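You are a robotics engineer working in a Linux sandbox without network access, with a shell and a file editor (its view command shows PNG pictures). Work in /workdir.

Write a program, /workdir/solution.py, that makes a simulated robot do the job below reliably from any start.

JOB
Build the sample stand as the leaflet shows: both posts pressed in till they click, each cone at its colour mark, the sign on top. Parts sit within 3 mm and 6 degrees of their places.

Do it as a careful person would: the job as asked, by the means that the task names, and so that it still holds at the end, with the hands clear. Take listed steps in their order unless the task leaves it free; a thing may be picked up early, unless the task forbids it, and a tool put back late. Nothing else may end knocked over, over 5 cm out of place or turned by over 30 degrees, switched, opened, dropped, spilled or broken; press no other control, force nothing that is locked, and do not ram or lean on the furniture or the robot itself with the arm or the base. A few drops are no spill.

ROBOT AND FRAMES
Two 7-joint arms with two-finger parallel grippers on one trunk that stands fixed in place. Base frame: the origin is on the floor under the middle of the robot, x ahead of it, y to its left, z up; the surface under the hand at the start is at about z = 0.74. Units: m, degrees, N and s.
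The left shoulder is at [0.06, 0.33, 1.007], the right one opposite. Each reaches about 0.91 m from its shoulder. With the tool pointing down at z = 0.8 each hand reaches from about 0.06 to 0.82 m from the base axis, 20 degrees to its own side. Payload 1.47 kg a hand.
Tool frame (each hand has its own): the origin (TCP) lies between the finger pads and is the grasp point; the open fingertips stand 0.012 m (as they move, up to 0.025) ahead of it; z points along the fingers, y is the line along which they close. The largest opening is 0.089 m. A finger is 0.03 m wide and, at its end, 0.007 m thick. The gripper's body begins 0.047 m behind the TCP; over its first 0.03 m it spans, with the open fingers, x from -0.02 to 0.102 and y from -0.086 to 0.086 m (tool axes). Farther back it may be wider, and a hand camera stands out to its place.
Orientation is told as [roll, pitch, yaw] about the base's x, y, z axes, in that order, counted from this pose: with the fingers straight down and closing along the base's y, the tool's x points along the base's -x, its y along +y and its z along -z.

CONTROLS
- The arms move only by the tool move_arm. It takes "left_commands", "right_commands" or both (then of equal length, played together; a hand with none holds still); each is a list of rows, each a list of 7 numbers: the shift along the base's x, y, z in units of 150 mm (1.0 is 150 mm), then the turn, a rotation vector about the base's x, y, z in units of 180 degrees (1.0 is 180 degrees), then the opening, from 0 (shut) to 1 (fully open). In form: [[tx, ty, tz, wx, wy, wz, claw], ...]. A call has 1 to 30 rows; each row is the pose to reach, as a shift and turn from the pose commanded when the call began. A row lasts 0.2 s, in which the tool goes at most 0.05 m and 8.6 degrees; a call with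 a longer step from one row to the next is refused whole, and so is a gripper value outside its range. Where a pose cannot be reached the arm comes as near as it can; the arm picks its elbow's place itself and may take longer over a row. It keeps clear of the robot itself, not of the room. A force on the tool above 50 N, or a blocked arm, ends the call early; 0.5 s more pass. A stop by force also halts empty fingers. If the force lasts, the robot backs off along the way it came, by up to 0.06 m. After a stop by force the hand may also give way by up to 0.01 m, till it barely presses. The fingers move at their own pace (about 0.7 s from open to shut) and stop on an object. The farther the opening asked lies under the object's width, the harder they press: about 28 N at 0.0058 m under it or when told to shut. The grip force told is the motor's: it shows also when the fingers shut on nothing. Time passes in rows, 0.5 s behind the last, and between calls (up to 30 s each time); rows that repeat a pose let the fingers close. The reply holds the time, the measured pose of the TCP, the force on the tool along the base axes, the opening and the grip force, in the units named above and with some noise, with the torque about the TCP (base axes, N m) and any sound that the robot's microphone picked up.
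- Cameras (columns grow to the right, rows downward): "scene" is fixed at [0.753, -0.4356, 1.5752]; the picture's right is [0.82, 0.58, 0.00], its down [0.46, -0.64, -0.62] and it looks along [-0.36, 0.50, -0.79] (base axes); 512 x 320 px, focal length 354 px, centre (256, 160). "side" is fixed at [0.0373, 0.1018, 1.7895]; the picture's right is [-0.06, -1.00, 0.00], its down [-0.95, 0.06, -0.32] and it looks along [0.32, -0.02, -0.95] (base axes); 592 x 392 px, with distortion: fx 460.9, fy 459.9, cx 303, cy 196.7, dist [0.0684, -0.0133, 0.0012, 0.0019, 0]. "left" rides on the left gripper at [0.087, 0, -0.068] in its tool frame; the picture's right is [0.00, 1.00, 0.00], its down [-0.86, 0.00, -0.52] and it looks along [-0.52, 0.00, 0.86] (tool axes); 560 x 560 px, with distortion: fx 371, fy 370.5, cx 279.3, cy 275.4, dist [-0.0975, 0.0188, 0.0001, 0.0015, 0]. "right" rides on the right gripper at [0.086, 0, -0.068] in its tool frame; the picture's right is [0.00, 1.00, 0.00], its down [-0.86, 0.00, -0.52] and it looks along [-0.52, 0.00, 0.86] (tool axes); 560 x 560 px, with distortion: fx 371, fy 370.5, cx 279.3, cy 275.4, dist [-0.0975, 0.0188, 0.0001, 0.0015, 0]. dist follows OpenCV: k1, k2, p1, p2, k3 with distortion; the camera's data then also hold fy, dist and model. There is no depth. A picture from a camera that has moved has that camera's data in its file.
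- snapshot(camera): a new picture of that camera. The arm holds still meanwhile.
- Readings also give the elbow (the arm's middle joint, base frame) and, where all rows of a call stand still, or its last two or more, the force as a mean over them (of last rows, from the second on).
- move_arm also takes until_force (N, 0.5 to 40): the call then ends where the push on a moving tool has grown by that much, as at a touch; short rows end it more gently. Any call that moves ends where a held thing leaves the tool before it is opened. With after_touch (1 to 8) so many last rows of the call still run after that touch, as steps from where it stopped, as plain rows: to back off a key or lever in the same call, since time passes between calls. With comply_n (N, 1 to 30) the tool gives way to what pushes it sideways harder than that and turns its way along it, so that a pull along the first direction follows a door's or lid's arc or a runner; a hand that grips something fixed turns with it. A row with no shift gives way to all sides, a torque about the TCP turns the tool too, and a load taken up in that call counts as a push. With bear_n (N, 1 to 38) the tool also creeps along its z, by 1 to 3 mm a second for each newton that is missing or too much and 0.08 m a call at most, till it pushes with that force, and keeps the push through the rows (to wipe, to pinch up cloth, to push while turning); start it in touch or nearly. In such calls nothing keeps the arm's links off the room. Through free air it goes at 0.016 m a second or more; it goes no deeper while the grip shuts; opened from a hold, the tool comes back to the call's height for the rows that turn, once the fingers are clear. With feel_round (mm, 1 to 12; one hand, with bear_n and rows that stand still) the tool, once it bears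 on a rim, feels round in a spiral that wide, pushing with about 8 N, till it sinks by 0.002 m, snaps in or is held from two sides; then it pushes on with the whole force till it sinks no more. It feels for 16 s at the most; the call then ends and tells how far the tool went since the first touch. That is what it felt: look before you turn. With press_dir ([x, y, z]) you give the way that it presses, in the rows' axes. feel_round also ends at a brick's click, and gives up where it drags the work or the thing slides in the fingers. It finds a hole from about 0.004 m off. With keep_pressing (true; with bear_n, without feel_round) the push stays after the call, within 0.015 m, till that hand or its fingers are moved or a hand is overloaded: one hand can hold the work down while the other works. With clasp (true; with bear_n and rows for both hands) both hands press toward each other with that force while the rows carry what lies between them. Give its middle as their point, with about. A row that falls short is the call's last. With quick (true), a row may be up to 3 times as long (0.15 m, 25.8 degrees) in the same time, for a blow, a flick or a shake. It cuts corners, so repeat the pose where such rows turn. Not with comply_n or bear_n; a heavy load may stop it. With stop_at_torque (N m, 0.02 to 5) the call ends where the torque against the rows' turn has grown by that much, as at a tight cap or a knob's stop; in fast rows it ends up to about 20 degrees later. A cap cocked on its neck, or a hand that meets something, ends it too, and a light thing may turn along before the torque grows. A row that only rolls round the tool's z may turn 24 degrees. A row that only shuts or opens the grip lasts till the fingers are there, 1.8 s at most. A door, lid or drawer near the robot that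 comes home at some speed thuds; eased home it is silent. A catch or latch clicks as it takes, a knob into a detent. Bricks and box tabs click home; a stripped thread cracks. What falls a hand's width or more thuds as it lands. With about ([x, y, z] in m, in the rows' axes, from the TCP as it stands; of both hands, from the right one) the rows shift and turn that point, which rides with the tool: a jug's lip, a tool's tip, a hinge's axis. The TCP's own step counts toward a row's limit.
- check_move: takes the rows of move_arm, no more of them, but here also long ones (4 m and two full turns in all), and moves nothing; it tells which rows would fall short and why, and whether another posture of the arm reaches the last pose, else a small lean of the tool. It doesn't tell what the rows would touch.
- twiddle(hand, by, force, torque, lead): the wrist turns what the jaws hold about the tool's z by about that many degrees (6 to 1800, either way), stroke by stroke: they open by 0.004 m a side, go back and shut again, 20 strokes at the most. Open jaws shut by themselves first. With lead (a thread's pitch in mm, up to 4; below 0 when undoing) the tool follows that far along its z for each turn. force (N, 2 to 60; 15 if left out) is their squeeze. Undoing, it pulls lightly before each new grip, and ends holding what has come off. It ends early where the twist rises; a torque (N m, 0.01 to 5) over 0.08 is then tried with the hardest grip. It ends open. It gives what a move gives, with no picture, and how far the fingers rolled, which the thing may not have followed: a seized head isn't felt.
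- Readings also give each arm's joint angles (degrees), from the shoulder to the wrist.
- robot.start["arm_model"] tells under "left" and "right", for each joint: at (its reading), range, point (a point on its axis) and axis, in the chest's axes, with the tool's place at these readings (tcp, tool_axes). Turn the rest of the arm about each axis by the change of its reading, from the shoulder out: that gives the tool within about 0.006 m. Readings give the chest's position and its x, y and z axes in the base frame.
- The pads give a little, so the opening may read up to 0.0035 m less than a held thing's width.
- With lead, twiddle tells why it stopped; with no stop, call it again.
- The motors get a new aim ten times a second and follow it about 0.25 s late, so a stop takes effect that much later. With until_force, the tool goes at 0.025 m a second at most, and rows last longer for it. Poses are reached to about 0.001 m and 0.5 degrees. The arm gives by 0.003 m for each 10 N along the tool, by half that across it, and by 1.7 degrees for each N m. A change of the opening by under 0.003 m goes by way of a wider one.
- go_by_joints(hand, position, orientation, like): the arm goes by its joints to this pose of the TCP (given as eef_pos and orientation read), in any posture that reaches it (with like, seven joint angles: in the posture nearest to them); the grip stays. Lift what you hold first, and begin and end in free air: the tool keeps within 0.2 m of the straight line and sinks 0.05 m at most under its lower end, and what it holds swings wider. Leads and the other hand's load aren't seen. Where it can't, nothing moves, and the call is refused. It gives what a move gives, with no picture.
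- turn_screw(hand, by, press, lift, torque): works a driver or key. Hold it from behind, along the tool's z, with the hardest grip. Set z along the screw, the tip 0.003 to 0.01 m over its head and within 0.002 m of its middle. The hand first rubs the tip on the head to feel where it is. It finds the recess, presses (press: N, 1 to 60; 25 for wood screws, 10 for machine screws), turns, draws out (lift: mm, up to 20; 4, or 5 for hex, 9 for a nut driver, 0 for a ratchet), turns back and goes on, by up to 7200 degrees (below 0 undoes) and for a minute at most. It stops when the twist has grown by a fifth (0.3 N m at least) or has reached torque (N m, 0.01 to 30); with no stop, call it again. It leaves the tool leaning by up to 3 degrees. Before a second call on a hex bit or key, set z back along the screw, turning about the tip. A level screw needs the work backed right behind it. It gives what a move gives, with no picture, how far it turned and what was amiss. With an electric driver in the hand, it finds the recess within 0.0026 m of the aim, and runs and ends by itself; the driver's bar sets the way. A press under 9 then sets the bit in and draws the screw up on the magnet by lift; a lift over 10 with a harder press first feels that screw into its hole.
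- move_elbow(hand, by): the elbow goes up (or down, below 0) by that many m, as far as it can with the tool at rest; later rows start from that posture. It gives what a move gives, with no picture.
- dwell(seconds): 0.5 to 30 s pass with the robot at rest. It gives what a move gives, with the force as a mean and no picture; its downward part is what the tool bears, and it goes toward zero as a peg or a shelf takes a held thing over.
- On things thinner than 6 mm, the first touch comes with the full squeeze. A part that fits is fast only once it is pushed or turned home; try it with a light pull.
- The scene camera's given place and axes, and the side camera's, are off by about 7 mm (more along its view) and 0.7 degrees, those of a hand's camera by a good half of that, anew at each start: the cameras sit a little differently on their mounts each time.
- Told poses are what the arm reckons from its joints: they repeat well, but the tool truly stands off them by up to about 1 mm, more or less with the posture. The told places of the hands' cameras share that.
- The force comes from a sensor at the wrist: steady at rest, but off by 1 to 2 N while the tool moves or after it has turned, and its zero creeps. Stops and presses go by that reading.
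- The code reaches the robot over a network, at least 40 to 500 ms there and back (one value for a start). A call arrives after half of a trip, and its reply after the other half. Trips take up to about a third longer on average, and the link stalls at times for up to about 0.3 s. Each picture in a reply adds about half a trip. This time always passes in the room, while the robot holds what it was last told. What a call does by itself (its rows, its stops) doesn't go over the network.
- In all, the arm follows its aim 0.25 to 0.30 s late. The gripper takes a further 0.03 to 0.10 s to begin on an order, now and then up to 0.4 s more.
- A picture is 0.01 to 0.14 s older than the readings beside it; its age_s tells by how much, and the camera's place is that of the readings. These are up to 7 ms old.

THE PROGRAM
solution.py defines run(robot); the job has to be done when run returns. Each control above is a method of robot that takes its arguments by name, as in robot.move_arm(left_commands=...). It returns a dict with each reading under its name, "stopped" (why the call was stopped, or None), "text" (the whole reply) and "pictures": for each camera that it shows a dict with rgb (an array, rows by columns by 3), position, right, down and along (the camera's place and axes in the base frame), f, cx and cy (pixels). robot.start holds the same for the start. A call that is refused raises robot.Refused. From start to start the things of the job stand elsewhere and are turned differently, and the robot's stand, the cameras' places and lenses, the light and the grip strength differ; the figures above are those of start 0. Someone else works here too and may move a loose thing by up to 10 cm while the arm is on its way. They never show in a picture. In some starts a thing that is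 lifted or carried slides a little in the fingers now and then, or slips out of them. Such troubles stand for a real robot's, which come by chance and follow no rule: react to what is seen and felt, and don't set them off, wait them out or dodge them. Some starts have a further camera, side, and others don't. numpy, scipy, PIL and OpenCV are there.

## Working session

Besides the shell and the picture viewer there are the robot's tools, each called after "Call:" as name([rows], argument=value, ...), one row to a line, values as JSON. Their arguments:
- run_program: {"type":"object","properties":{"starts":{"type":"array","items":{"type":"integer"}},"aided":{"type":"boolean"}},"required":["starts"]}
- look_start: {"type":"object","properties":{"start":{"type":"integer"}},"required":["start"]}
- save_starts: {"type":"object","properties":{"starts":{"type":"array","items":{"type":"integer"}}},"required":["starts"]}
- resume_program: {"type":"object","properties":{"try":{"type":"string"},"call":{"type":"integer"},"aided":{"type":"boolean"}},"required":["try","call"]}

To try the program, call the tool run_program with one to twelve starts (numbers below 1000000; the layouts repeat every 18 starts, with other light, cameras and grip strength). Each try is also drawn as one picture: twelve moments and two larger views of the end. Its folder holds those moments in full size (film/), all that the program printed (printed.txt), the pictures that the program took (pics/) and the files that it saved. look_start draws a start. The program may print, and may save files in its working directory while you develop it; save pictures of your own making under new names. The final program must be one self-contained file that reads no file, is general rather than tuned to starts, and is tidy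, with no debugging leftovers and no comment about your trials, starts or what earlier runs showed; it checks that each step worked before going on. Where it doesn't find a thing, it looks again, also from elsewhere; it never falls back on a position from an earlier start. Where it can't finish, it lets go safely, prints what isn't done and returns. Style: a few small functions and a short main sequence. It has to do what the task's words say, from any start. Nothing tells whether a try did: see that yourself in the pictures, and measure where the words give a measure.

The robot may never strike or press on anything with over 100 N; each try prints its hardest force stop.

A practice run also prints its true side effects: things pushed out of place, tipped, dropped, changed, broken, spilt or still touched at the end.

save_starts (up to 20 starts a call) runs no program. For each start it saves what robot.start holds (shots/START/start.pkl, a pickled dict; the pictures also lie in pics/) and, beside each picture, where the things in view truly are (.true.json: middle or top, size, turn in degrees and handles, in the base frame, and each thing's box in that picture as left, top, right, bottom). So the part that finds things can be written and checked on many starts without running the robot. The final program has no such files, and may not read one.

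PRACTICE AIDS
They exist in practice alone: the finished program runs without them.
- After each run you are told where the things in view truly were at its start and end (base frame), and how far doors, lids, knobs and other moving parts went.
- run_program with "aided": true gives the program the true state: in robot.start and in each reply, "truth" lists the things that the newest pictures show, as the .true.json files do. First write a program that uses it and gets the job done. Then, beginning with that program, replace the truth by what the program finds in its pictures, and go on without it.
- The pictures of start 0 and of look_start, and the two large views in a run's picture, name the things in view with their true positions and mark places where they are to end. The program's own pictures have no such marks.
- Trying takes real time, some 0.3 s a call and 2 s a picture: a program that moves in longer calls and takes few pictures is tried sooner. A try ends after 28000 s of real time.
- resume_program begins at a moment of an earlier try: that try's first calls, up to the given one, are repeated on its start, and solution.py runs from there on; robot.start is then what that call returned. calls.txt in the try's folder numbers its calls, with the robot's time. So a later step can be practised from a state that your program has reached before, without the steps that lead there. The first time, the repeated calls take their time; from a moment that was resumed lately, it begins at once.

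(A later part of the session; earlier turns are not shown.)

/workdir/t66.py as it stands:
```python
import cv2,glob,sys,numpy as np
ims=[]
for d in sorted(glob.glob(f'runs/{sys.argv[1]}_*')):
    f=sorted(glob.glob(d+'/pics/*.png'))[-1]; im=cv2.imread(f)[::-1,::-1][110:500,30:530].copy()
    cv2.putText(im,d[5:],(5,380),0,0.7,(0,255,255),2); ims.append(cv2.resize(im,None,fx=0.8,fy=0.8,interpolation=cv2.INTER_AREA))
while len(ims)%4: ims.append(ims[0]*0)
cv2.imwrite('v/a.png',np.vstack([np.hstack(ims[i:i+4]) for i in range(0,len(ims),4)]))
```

View /workdir/v/a.png

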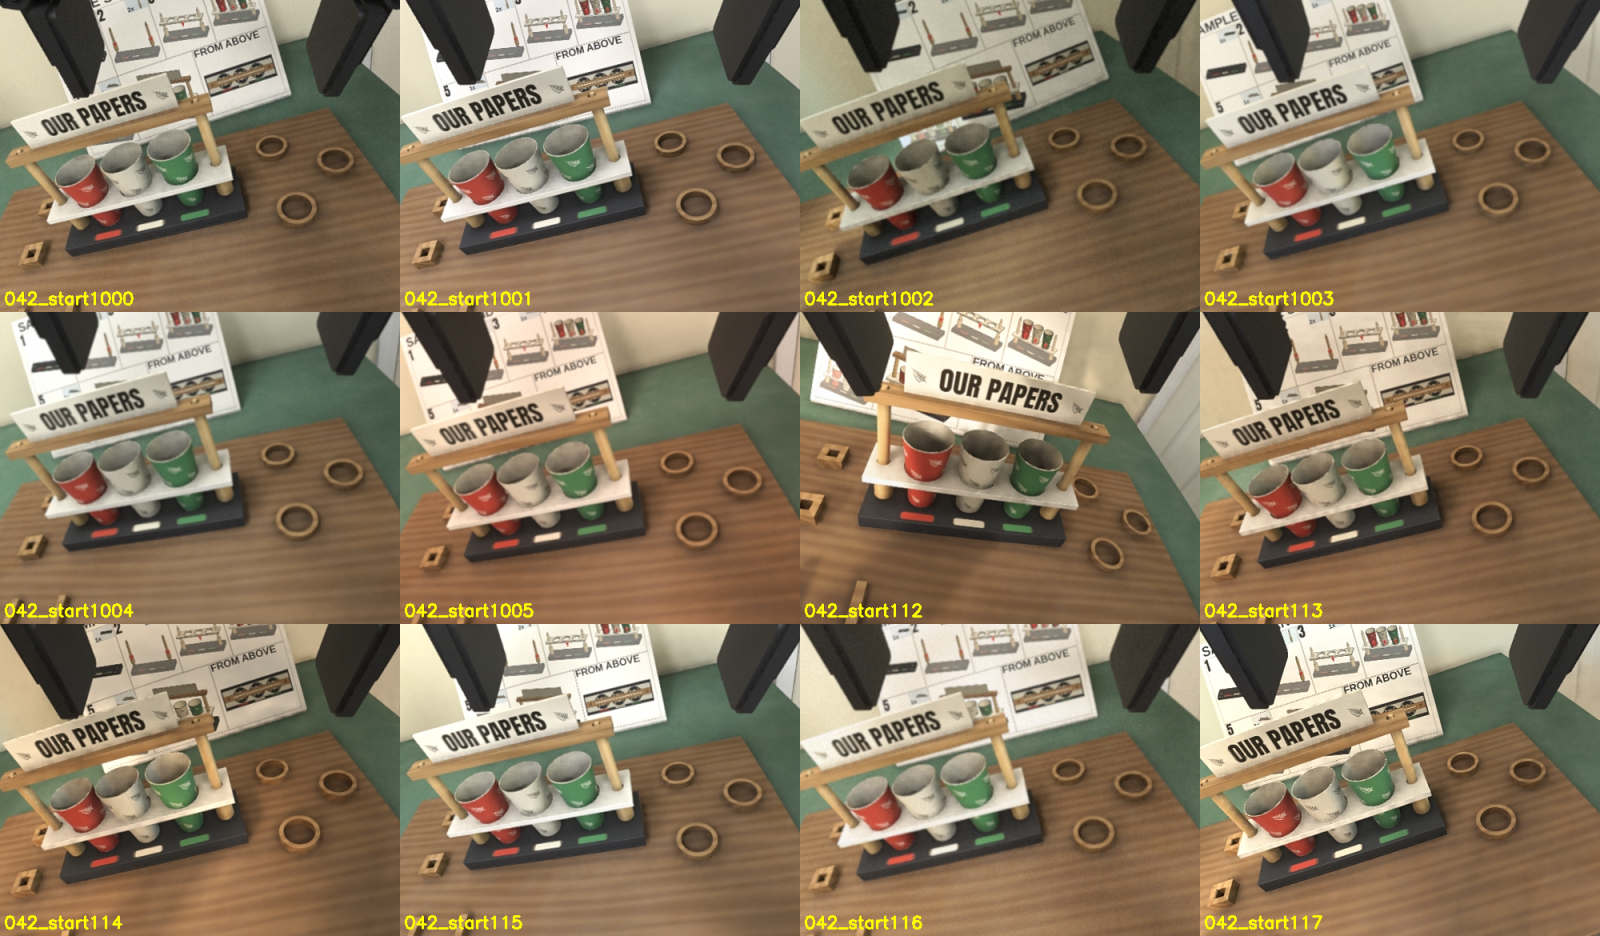

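Call:
run_program(starts=[112,113,114,115,116,117,1000,1001,1002,1003,1004,1005])

```text
start 112: the program ran to its end; ended at 461 s after 241 calls; force stops 0; side effects: none; picture: runs/042_start112/film.png
truly, at the start (base frame, m): white hole plate middle [0.29, 0.21, 0.768], turned -90.0 degrees; red sample cone middle [0.445, -0.195, 0.802], turned -90.0 degrees; cream sample cone middle [0.385, -0.12, 0.802], turned -90.0 degrees; green sample cone middle [0.522, -0.162, 0.802], turned 94.0 degrees; header sign middle [0.29, -0.08, 0.778], turned -90.0 degrees; wooden post middle [0.405, 0.26, 0.835], turned -90.0 degrees; wooden post middle [0.495, 0.26, 0.835], turned -90.0 degrees; slate stand base middle [0.435, 0.07, 0.762], turned -90.0 degrees; sample kit board middle [0.405, 0.07, 0.754], turned -90.0 degrees; stand leaflet middle [0.717, 0.137, 0.873], turned -95.0 degrees
truly, at the end (base frame, m): white hole plate middle [0.436, 0.07, 0.821], turned -90.0 degrees; red sample cone middle [0.435, 0.132, 0.822], turned -177.0 degrees; cream sample cone middle [0.436, 0.072, 0.822], turned -79.0 degrees; green sample cone middle [0.436, 0.008, 0.822], turned 80.0 degrees; header sign middle [0.436, 0.07, 0.933], turned -90.0 degrees; wooden post middle [0.435, 0.178, 0.84], turned -110.0 degrees; wooden post middle [0.435, -0.038, 0.84], turned -122.0 degrees; blue tape gun middle [0.399, 0.679, 0.769], turned 10.0 degrees
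The stand is built.

start 113: the program ran to its end; ended at 546 s after 260 calls; force stops 0; side effects: none; picture: runs/042_start113/film.png
truly, at the start (base frame, m): white hole plate middle [0.29, 0.11, 0.768], turned -90.0 degrees; red sample cone middle [0.463, -0.254, 0.802], turned 32.0 degrees; cream sample cone middle [0.385, -0.22, 0.802], turned -90.0 degrees; green sample cone middle [0.553, -0.233, 0.802], turned -75.0 degrees; header sign middle [0.29, -0.18, 0.778], turned -90.0 degrees; wooden post middle [0.405, 0.16, 0.835], turned -90.0 degrees; wooden post middle [0.495, 0.16, 0.835], turned -90.0 degrees; slate stand base middle [0.435, -0.03, 0.762], turned -90.0 degrees; sample kit board middle [0.405, -0.03, 0.754], turned -90.0 degrees; stand leaflet middle [0.741, -0.051, 0.873], turned -92.0 degrees
truly, at the end (base frame, m): white hole plate middle [0.435, -0.03, 0.821], turned -90.0 degrees; red sample cone middle [0.436, 0.031, 0.822], turned 156.0 degrees; cream sample cone middle [0.435, -0.029, 0.822], turned -68.0 degrees; green sample cone middle [0.436, -0.092, 0.822], turned -82.0 degrees; header sign middle [0.435, -0.03, 0.933], turned -90.0 degrees; wooden post middle [0.435, 0.078, 0.84], turned -100.0 degrees; wooden post middle [0.435, -0.138, 0.84], turned -131.0 degrees; blue tape gun middle [0.399, 0.579, 0.769], turned 10.0 degrees; address label middle [0.58, 0.715, 0.815], turned -90.0 degrees
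hole plate: it slipped out of the fingers
The stand is built.

start 114: the program ran to its end; ended at 513 s after 265 calls; force stops 0; side effects: none; picture: runs/042_start114/film.png
truly, at the start (base frame, m): white hole plate middle [0.39, 0.16, 0.768], turned -90.0 degrees; red sample cone middle [0.531, -0.316, 0.79], turned 110.0 degrees; cream sample cone middle [0.434, -0.21, 0.802], turned 88.0 degrees; green sample cone middle [0.629, -0.12, 0.802], turned 51.0 degrees; header sign middle [0.353, -0.12, 0.778], turned -102.0 degrees; wooden post middle [0.505, 0.21, 0.835], turned -90.0 degrees; wooden post middle [0.595, 0.21, 0.835], turned -90.0 degrees; slate stand base middle [0.535, 0.02, 0.762], turned -90.0 degrees; sample kit board middle [0.505, 0.02, 0.754], turned -90.0 degrees; stand leaflet middle [0.848, -0.07, 0.873], turned -86.0 degrees
truly, at the end (base frame, m): white hole plate middle [0.536, 0.02, 0.821], turned -90.0 degrees; red sample cone middle [0.536, 0.081, 0.822], turned -70.0 degrees; cream sample cone middle [0.535, 0.021, 0.822], turned 116.0 degrees; green sample cone middle [0.535, -0.041, 0.822], turned 16.0 degrees; header sign middle [0.536, 0.021, 0.933], turned -90.0 degrees; wooden post middle [0.535, 0.128, 0.84], turned -101.0 degrees; wooden post middle [0.535, -0.088, 0.84], turned -123.0 degrees; blue tape gun middle [0.499, 0.629, 0.769], turned 10.0 degrees
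The stand is built.

start 115: the program ran to its end; ended at 609 s after 283 calls; force stops 0; side effects: none; picture: runs/042_start115/film.png
truly, at the start (base frame, m): white hole plate middle [0.29, 0.16, 0.768], turned -90.0 degrees; red sample cone middle [0.474, -0.329, 0.79], turned -110.0 degrees; cream sample cone middle [0.44, -0.175, 0.802], turned -56.0 degrees; green sample cone middle [0.545, -0.209, 0.802], turned -55.0 degrees; header sign middle [0.29, -0.13, 0.778], turned -90.0 degrees; wooden post middle [0.405, 0.21, 0.835], turned -90.0 degrees; wooden post middle [0.495, 0.21, 0.835], turned -90.0 degrees; slate stand base middle [0.435, 0.02, 0.762], turned -90.0 degrees; sample kit board middle [0.405, 0.02, 0.754], turned -90.0 degrees; stand leaflet middle [0.774, 0.03, 0.873], turned -90.0 degrees
truly, at the end (base frame, m): white hole plate middle [0.435, 0.02, 0.821], turned -90.0 degrees; red sample cone middle [0.434, 0.082, 0.822], turned 75.0 degrees; cream sample cone middle [0.436, 0.021, 0.822], turned -74.0 degrees; green sample cone middle [0.435, -0.041, 0.822], turned 21.0 degrees; header sign middle [0.435, 0.021, 0.933], turned -90.0 degrees; wooden post middle [0.435, 0.128, 0.84], turned -95.0 degrees; wooden post middle [0.435, -0.088, 0.84], turned -128.0 degrees; blue tape gun middle [0.399, 0.629, 0.769], turned 10.0 degrees
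cone 3: it slipped out of the fingers
The stand is built.

start 116: the program ran to its end; ended at 492 s after 260 calls; force stops 0; side effects: none; picture: runs/042_start116/film.png
truly, at the start (base frame, m): white hole plate middle [0.29, 0.11, 0.768], turned -90.0 degrees; red sample cone middle [0.478, -0.326, 0.802], turned 117.0 degrees; cream sample cone middle [0.385, -0.22, 0.802], turned -90.0 degrees; green sample cone middle [0.567, -0.23, 0.802], turned 143.0 degrees; header sign middle [0.304, -0.193, 0.778], turned -95.0 degrees; wooden post middle [0.405, 0.16, 0.835], turned -90.0 degrees; wooden post middle [0.495, 0.16, 0.835], turned -90.0 degrees; slate stand base middle [0.435, -0.03, 0.762], turned -90.0 degrees; sample kit board middle [0.405, -0.03, 0.754], turned -90.0 degrees; stand leaflet middle [0.755, -0.109, 0.873], turned -92.0 degrees
truly, at the end (base frame, m): white hole plate middle [0.435, -0.029, 0.821], turned -90.0 degrees; red sample cone middle [0.435, 0.032, 0.822], turned -52.0 degrees; cream sample cone middle [0.435, -0.03, 0.822], turned -75.0 degrees; green sample cone middle [0.433, -0.091, 0.822], turned 135.0 degrees; header sign middle [0.435, -0.029, 0.933], turned -90.0 degrees; wooden post middle [0.435, 0.078, 0.84], turned -106.0 degrees; wooden post middle [0.435, -0.138, 0.84], turned -124.0 degrees; blue tape gun middle [0.399, 0.579, 0.769], turned 10.0 degrees; address label middle [0.58, 0.715, 0.815], turned -90.0 degrees
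cone 1: it slipped out of the fingers
The stand is built.

start 117: the program ran to its end; ended at 548 s after 286 calls; force stops 0; side effects: none; picture: runs/042_start117/film.png
truly, at the start (base frame, m): white hole plate middle [0.29, 0.06, 0.768], turned -90.0 degrees; red sample cone middle [0.5, -0.456, 0.761], turned -163.0 degrees; cream sample cone middle [0.344, -0.283, 0.802], turned -71.0 degrees; green sample cone middle [0.546, -0.265, 0.802], turned -121.0 degrees; header sign middle [0.29, -0.23, 0.778], turned -90.0 degrees; wooden post middle [0.405, 0.11, 0.835], turned -90.0 degrees; wooden post middle [0.495, 0.11, 0.835], turned -90.0 degrees; slate stand base middle [0.435, -0.08, 0.762], turned -90.0 degrees; sample kit board middle [0.405, -0.08, 0.754], turned -90.0 degrees; stand leaflet middle [0.733, -0.07, 0.873], turned -95.0 degrees
truly, at the end (base frame, m): white hole plate middle [0.436, -0.079, 0.821], turned -90.0 degrees; red sample cone middle [0.436, -0.018, 0.822], turned -171.0 degrees; cream sample cone middle [0.435, -0.079, 0.822], turned -44.0 degrees; green sample cone middle [0.435, -0.141, 0.822], turned -124.0 degrees; header sign middle [0.435, -0.079, 0.933], turned -90.0 degrees; wooden post middle [0.435, 0.028, 0.84], turned -94.0 degrees; wooden post middle [0.435, -0.188, 0.84], turned -117.0 degrees; blue tape gun middle [0.399, 0.529, 0.769], turned 10.0 degrees; address label middle [0.58, 0.665, 0.815], turned -90.0 degrees
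The stand is built.

start 1000: the program ran to its end; ended at 617 s after 278 calls; force stops 0; side effects: none; picture: runs/042_start1000/film.png
truly, at the start (base frame, m): white hole plate middle [0.29, 0.11, 0.768], turned -90.0 degrees; red sample cone middle [0.477, -0.328, 0.802], turned 6.0 degrees; cream sample cone middle [0.365, -0.256, 0.802], turned 95.0 degrees; green sample cone middle [0.563, -0.263, 0.802], turned 35.0 degrees; header sign middle [0.29, -0.18, 0.778], turned -90.0 degrees; wooden post middle [0.405, 0.16, 0.835], turned -90.0 degrees; wooden post middle [0.495, 0.16, 0.835], turned -90.0 degrees; slate stand base middle [0.435, -0.03, 0.762], turned -90.0 degrees; sample kit board middle [0.405, -0.03, 0.754], turned -90.0 degrees; stand leaflet middle [0.731, -0.081, 0.873], turned -85.0 degrees
truly, at the end (base frame, m): white hole plate middle [0.435, -0.029, 0.821], turned -90.0 degrees; red sample cone middle [0.435, 0.032, 0.822], turned -170.0 degrees; cream sample cone middle [0.436, -0.03, 0.822], turned 123.0 degrees; green sample cone middle [0.436, -0.09, 0.822], turned 31.0 degrees; header sign middle [0.436, -0.029, 0.933], turned -90.0 degrees; wooden post middle [0.435, 0.078, 0.84], turned -109.0 degrees; wooden post middle [0.435, -0.138, 0.84], turned -123.0 degrees; blue tape gun middle [0.399, 0.579, 0.769], turned 10.0 degrees; address label middle [0.58, 0.715, 0.815], turned -90.0 degrees
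cone 3: it is no longer where it was
The stand is built.

start 1001: the program ran to its end; ended at 436 s after 239 calls; force stops 0; side effects: none; picture: runs/042_start1001/film.png
truly, at the start (base frame, m): white hole plate middle [0.29, 0.11, 0.768], turned -90.0 degrees; red sample cone middle [0.471, -0.332, 0.802], turned -54.0 degrees; cream sample cone middle [0.385, -0.22, 0.802], turned -90.0 degrees; green sample cone middle [0.568, -0.25, 0.802], turned 80.0 degrees; header sign middle [0.311, -0.161, 0.778], turned -91.0 degrees; wooden post middle [0.405, 0.16, 0.835], turned -90.0 degrees; wooden post middle [0.495, 0.16, 0.835], turned -90.0 degrees; slate stand base middle [0.435, -0.03, 0.762], turned -90.0 degrees; sample kit board middle [0.405, -0.03, 0.754], turned -90.0 degrees; stand leaflet middle [0.754, -0.015, 0.873], turned -93.0 degrees
truly, at the end (base frame, m): white hole plate middle [0.435, -0.03, 0.821], turned -90.0 degrees; red sample cone middle [0.435, 0.031, 0.822], turned 137.0 degrees; cream sample cone middle [0.436, -0.03, 0.822], turned -72.0 degrees; green sample cone middle [0.436, -0.092, 0.822], turned 76.0 degrees; header sign middle [0.435, -0.029, 0.933], turned -90.0 degrees; wooden post middle [0.435, 0.078, 0.84], turned -108.0 degrees; wooden post middle [0.435, -0.138, 0.84], turned -124.0 degrees; blue tape gun middle [0.399, 0.579, 0.769], turned 10.0 degrees; address label middle [0.58, 0.715, 0.815], turned -90.0 degrees
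The stand is built.

start 1002: the program ran to its end; ended at 496 s after 239 calls; force stops 0; side effects: none; picture: runs/042_start1002/film.png
truly, at the start (base frame, m): white hole plate middle [0.29, 0.06, 0.768], turned -90.0 degrees; red sample cone middle [0.426, -0.409, 0.79], turned 103.0 degrees; cream sample cone middle [0.346, -0.284, 0.802], turned -169.0 degrees; green sample cone middle [0.511, -0.345, 0.802], turned -132.0 degrees; header sign middle [0.29, -0.23, 0.778], turned -90.0 degrees; wooden post middle [0.405, 0.11, 0.835], turned -90.0 degrees; wooden post middle [0.495, 0.11, 0.835], turned -90.0 degrees; slate stand base middle [0.435, -0.08, 0.762], turned -90.0 degrees; sample kit board middle [0.405, -0.08, 0.754], turned -90.0 degrees; stand leaflet middle [0.718, -0.196, 0.873], turned -82.0 degrees
truly, at the end (base frame, m): white hole plate middle [0.436, -0.08, 0.821], turned -90.0 degrees; red sample cone middle [0.435, -0.018, 0.822], turned -51.0 degrees; cream sample cone middle [0.436, -0.079, 0.822], turned -142.0 degrees; green sample cone middle [0.435, -0.141, 0.822], turned -120.0 degrees; header sign middle [0.436, -0.079, 0.933], turned -90.0 degrees; wooden post middle [0.435, -0.188, 0.84], turned -120.0 degrees; wooden post middle [0.435, 0.028, 0.84], turned -110.0 degrees; blue tape gun middle [0.399, 0.529, 0.769], turned 10.0 degrees; address label middle [0.58, 0.665, 0.815], turned -90.0 degrees
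The stand is built.

start 1003: the program ran to its end; ended at 522 s after 278 calls; force stops 0; side effects: none; picture: runs/042_start1003/film.png
truly, at the start (base frame, m): white hole plate middle [0.34, 0.11, 0.768], turned -90.0 degrees; red sample cone middle [0.478, -0.376, 0.79], turned 76.0 degrees; cream sample cone middle [0.398, -0.28, 0.802], turned -104.0 degrees; green sample cone middle [0.616, -0.253, 0.802], turned -45.0 degrees; header sign middle [0.34, -0.18, 0.778], turned -90.0 degrees; wooden post middle [0.455, 0.16, 0.835], turned -90.0 degrees; wooden post middle [0.545, 0.16, 0.835], turned -90.0 degrees; slate stand base middle [0.485, -0.03, 0.762], turned -90.0 degrees; sample kit board middle [0.455, -0.03, 0.754], turned -90.0 degrees
truly, at the end (base frame, m): white hole plate middle [0.486, -0.03, 0.821], turned -90.0 degrees; red sample cone middle [0.485, 0.031, 0.822], turned -72.0 degrees; cream sample cone middle [0.485, -0.029, 0.822], turned -73.0 degrees; green sample cone middle [0.486, -0.091, 0.822], turned -49.0 degrees; header sign middle [0.485, -0.029, 0.933], turned -90.0 degrees; wooden post middle [0.485, 0.078, 0.84], turned -85.0 degrees; wooden post middle [0.485, -0.138, 0.84], turned -131.0 degrees; blue tape gun middle [0.449, 0.579, 0.769], turned 10.0 degrees
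cone 1: it is no longer where it was
sign: it slipped out of the fingers
The stand is built.

start 1004: the program ran to its end; ended at 563 s after 281 calls; force stops 0; side effects: none; picture: runs/042_start1004/film.png
truly, at the start (base frame, m): white hole plate middle [0.29, 0.16, 0.768], turned -90.0 degrees; red sample cone middle [0.486, -0.366, 0.761], turned 121.0 degrees; cream sample cone middle [0.385, -0.17, 0.802], turned -90.0 degrees; green sample cone middle [0.57, -0.216, 0.802], turned -10.0 degrees; header sign middle [0.29, -0.13, 0.778], turned -90.0 degrees; wooden post middle [0.405, 0.21, 0.835], turned -90.0 degrees; wooden post middle [0.495, 0.21, 0.835], turned -90.0 degrees; slate stand base middle [0.435, 0.02, 0.762], turned -90.0 degrees; sample kit board middle [0.405, 0.02, 0.754], turned -90.0 degrees; stand leaflet middle [0.758, 0.088, 0.873], turned -87.0 degrees
truly, at the end (base frame, m): white hole plate middle [0.435, 0.02, 0.821], turned -90.0 degrees; red sample cone middle [0.434, 0.082, 0.822], turned 93.0 degrees; cream sample cone middle [0.435, 0.02, 0.822], turned -72.0 degrees; green sample cone middle [0.435, -0.042, 0.822], turned -14.0 degrees; header sign middle [0.435, 0.02, 0.933], turned -90.0 degrees; wooden post middle [0.435, 0.128, 0.84], turned -93.0 degrees; wooden post middle [0.435, -0.088, 0.84], turned -123.0 degrees; blue tape gun middle [0.399, 0.629, 0.769], turned 10.0 degrees
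The stand is built.

start 1005: the program ran to its end; ended at 433 s after 237 calls; force stops 0; side effects: none; picture: runs/042_start1005/film.png
truly, at the start (base frame, m): white hole plate middle [0.29, 0.16, 0.768], turned -90.0 degrees; red sample cone middle [0.445, -0.245, 0.802], turned -90.0 degrees; cream sample cone middle [0.385, -0.17, 0.802], turned -90.0 degrees; green sample cone middle [0.568, -0.169, 0.802], turned -56.0 degrees; header sign middle [0.29, -0.13, 0.778], turned -90.0 degrees; wooden post middle [0.405, 0.21, 0.835], turned -90.0 degrees; wooden post middle [0.495, 0.21, 0.835], turned -90.0 degrees; slate stand base middle [0.435, 0.02, 0.762], turned -90.0 degrees; sample kit board middle [0.405, 0.02, 0.754], turned -90.0 degrees; stand leaflet middle [0.758, 0.114, 0.873], turned -86.0 degrees
truly, at the end (base frame, m): white hole plate middle [0.436, 0.02, 0.821], turned -90.0 degrees; red sample cone middle [0.435, 0.082, 0.822], turned 100.0 degrees; cream sample cone middle [0.436, 0.021, 0.822], turned -75.0 degrees; green sample cone middle [0.436, -0.042, 0.822], turned -56.0 degrees; header sign middle [0.435, 0.02, 0.933], turned -90.0 degrees; wooden post middle [0.435, 0.128, 0.84], turned -93.0 degrees; wooden post middle [0.435, -0.088, 0.84], turned -124.0 degrees; blue tape gun middle [0.399, 0.629, 0.769], turned 10.0 degrees
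The stand is built.
```

```bash
cd /workdir && md5sum solution.py runs/041_start100/solution.py runs/042_start1005/solution.py && python t66.py 042 && grep -v "The stand is built" runs/04[12]_*/printed.txt; python - <<'E'
import cv2,numpy as np
cv2.imwrite('/workdir/v/b.png',np.vstack([cv2.imread(f'/workdir/runs/042_start{s}/film.png')[:600] for s in (1000,1003)]))
E
```

```text
869eaa255b6b10922e074a70285bd93f  solution.py
869eaa255b6b10922e074a70285bd93f  runs/041_start100/solution.py
869eaa255b6b10922e074a70285bd93f  runs/042_start1005/solution.py
runs/041_start102/printed.txt:cone 3: it slipped out of the fingers
runs/041_start102/printed.txt:sign: it slipped out of the fingers
runs/041_start105/printed.txt:hole plate: it slipped out of the fingers
runs/041_start106/printed.txt:cone 3: the fingers met something on their way
runs/042_start1000/printed.txt:cone 3: it is no longer where it was
runs/042_start1003/printed.txt:cone 1: it is no longer where it was
runs/042_start1003/printed.txt:sign: it slipped out of the fingers
runs/042_start113/printed.txt:hole plate: it slipped out of the fingers
runs/042_start115/printed.txt:cone 3: it slipped out of the fingers
runs/042_start116/printed.txt:cone 1: it slipped out of the fingers
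```

View /workdir/v/a.png

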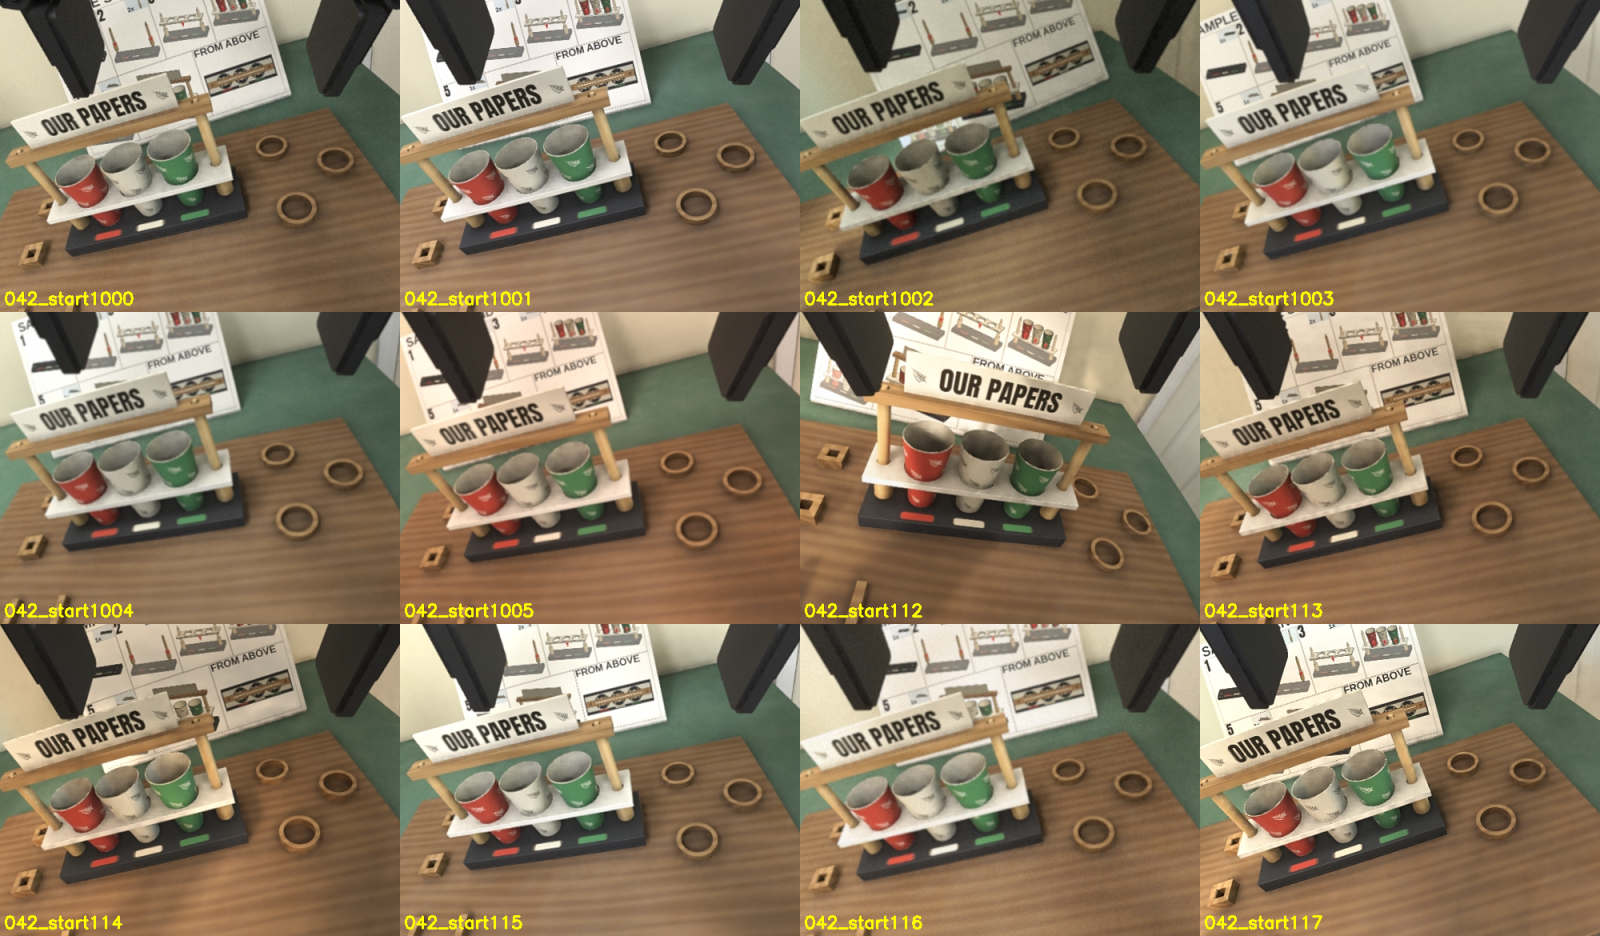

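View /workdir/v/b.png

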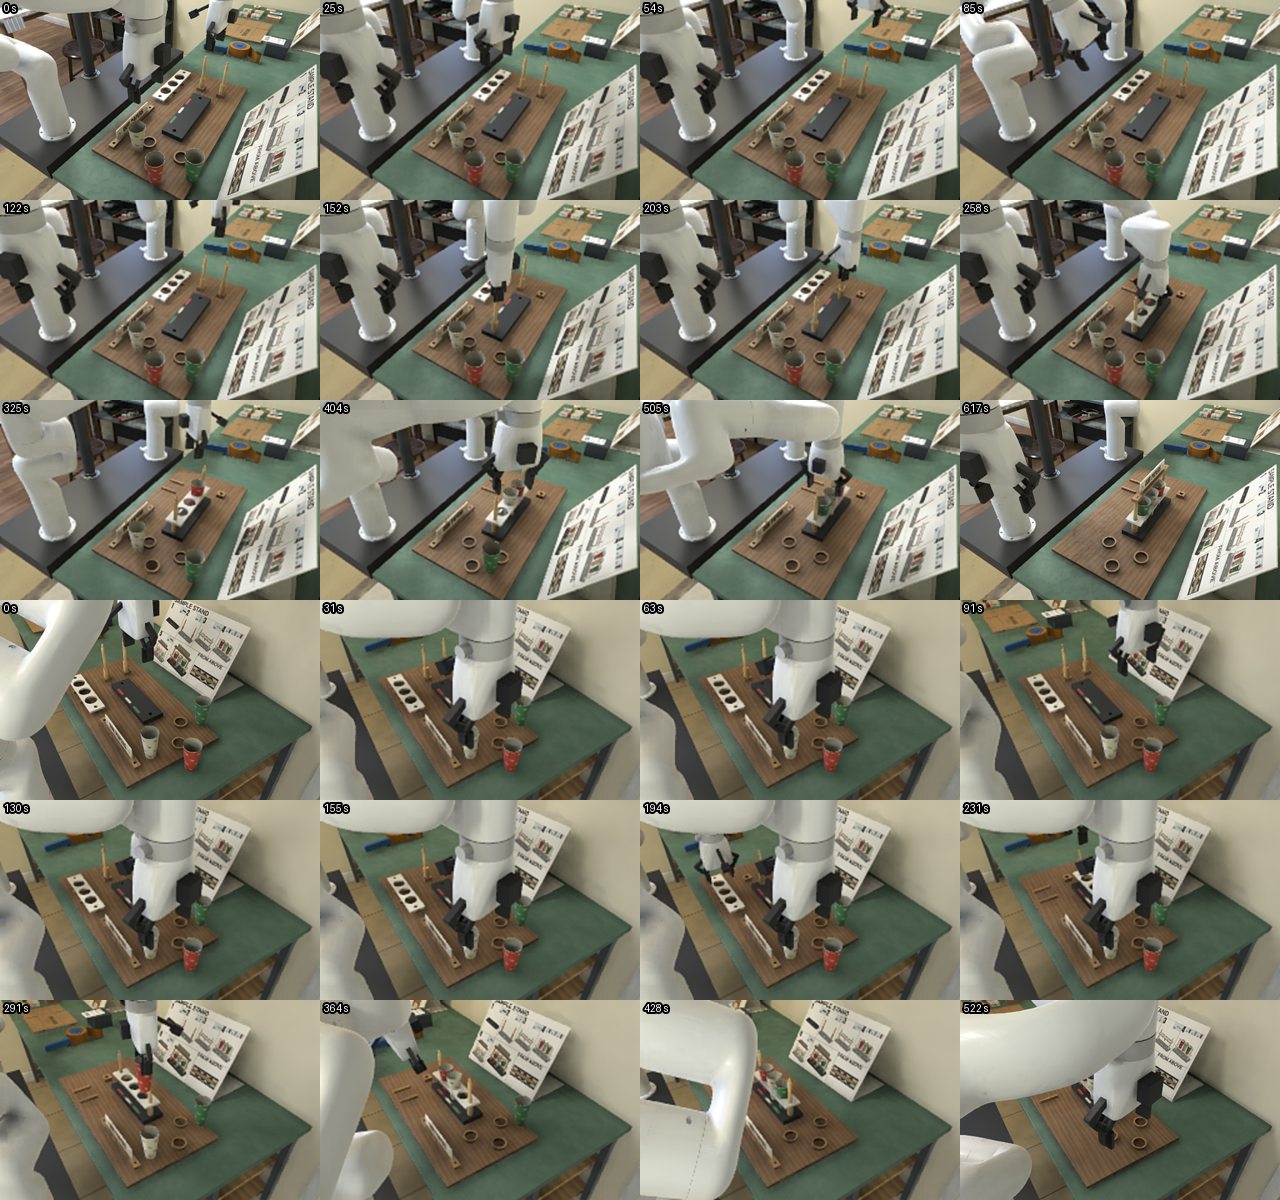

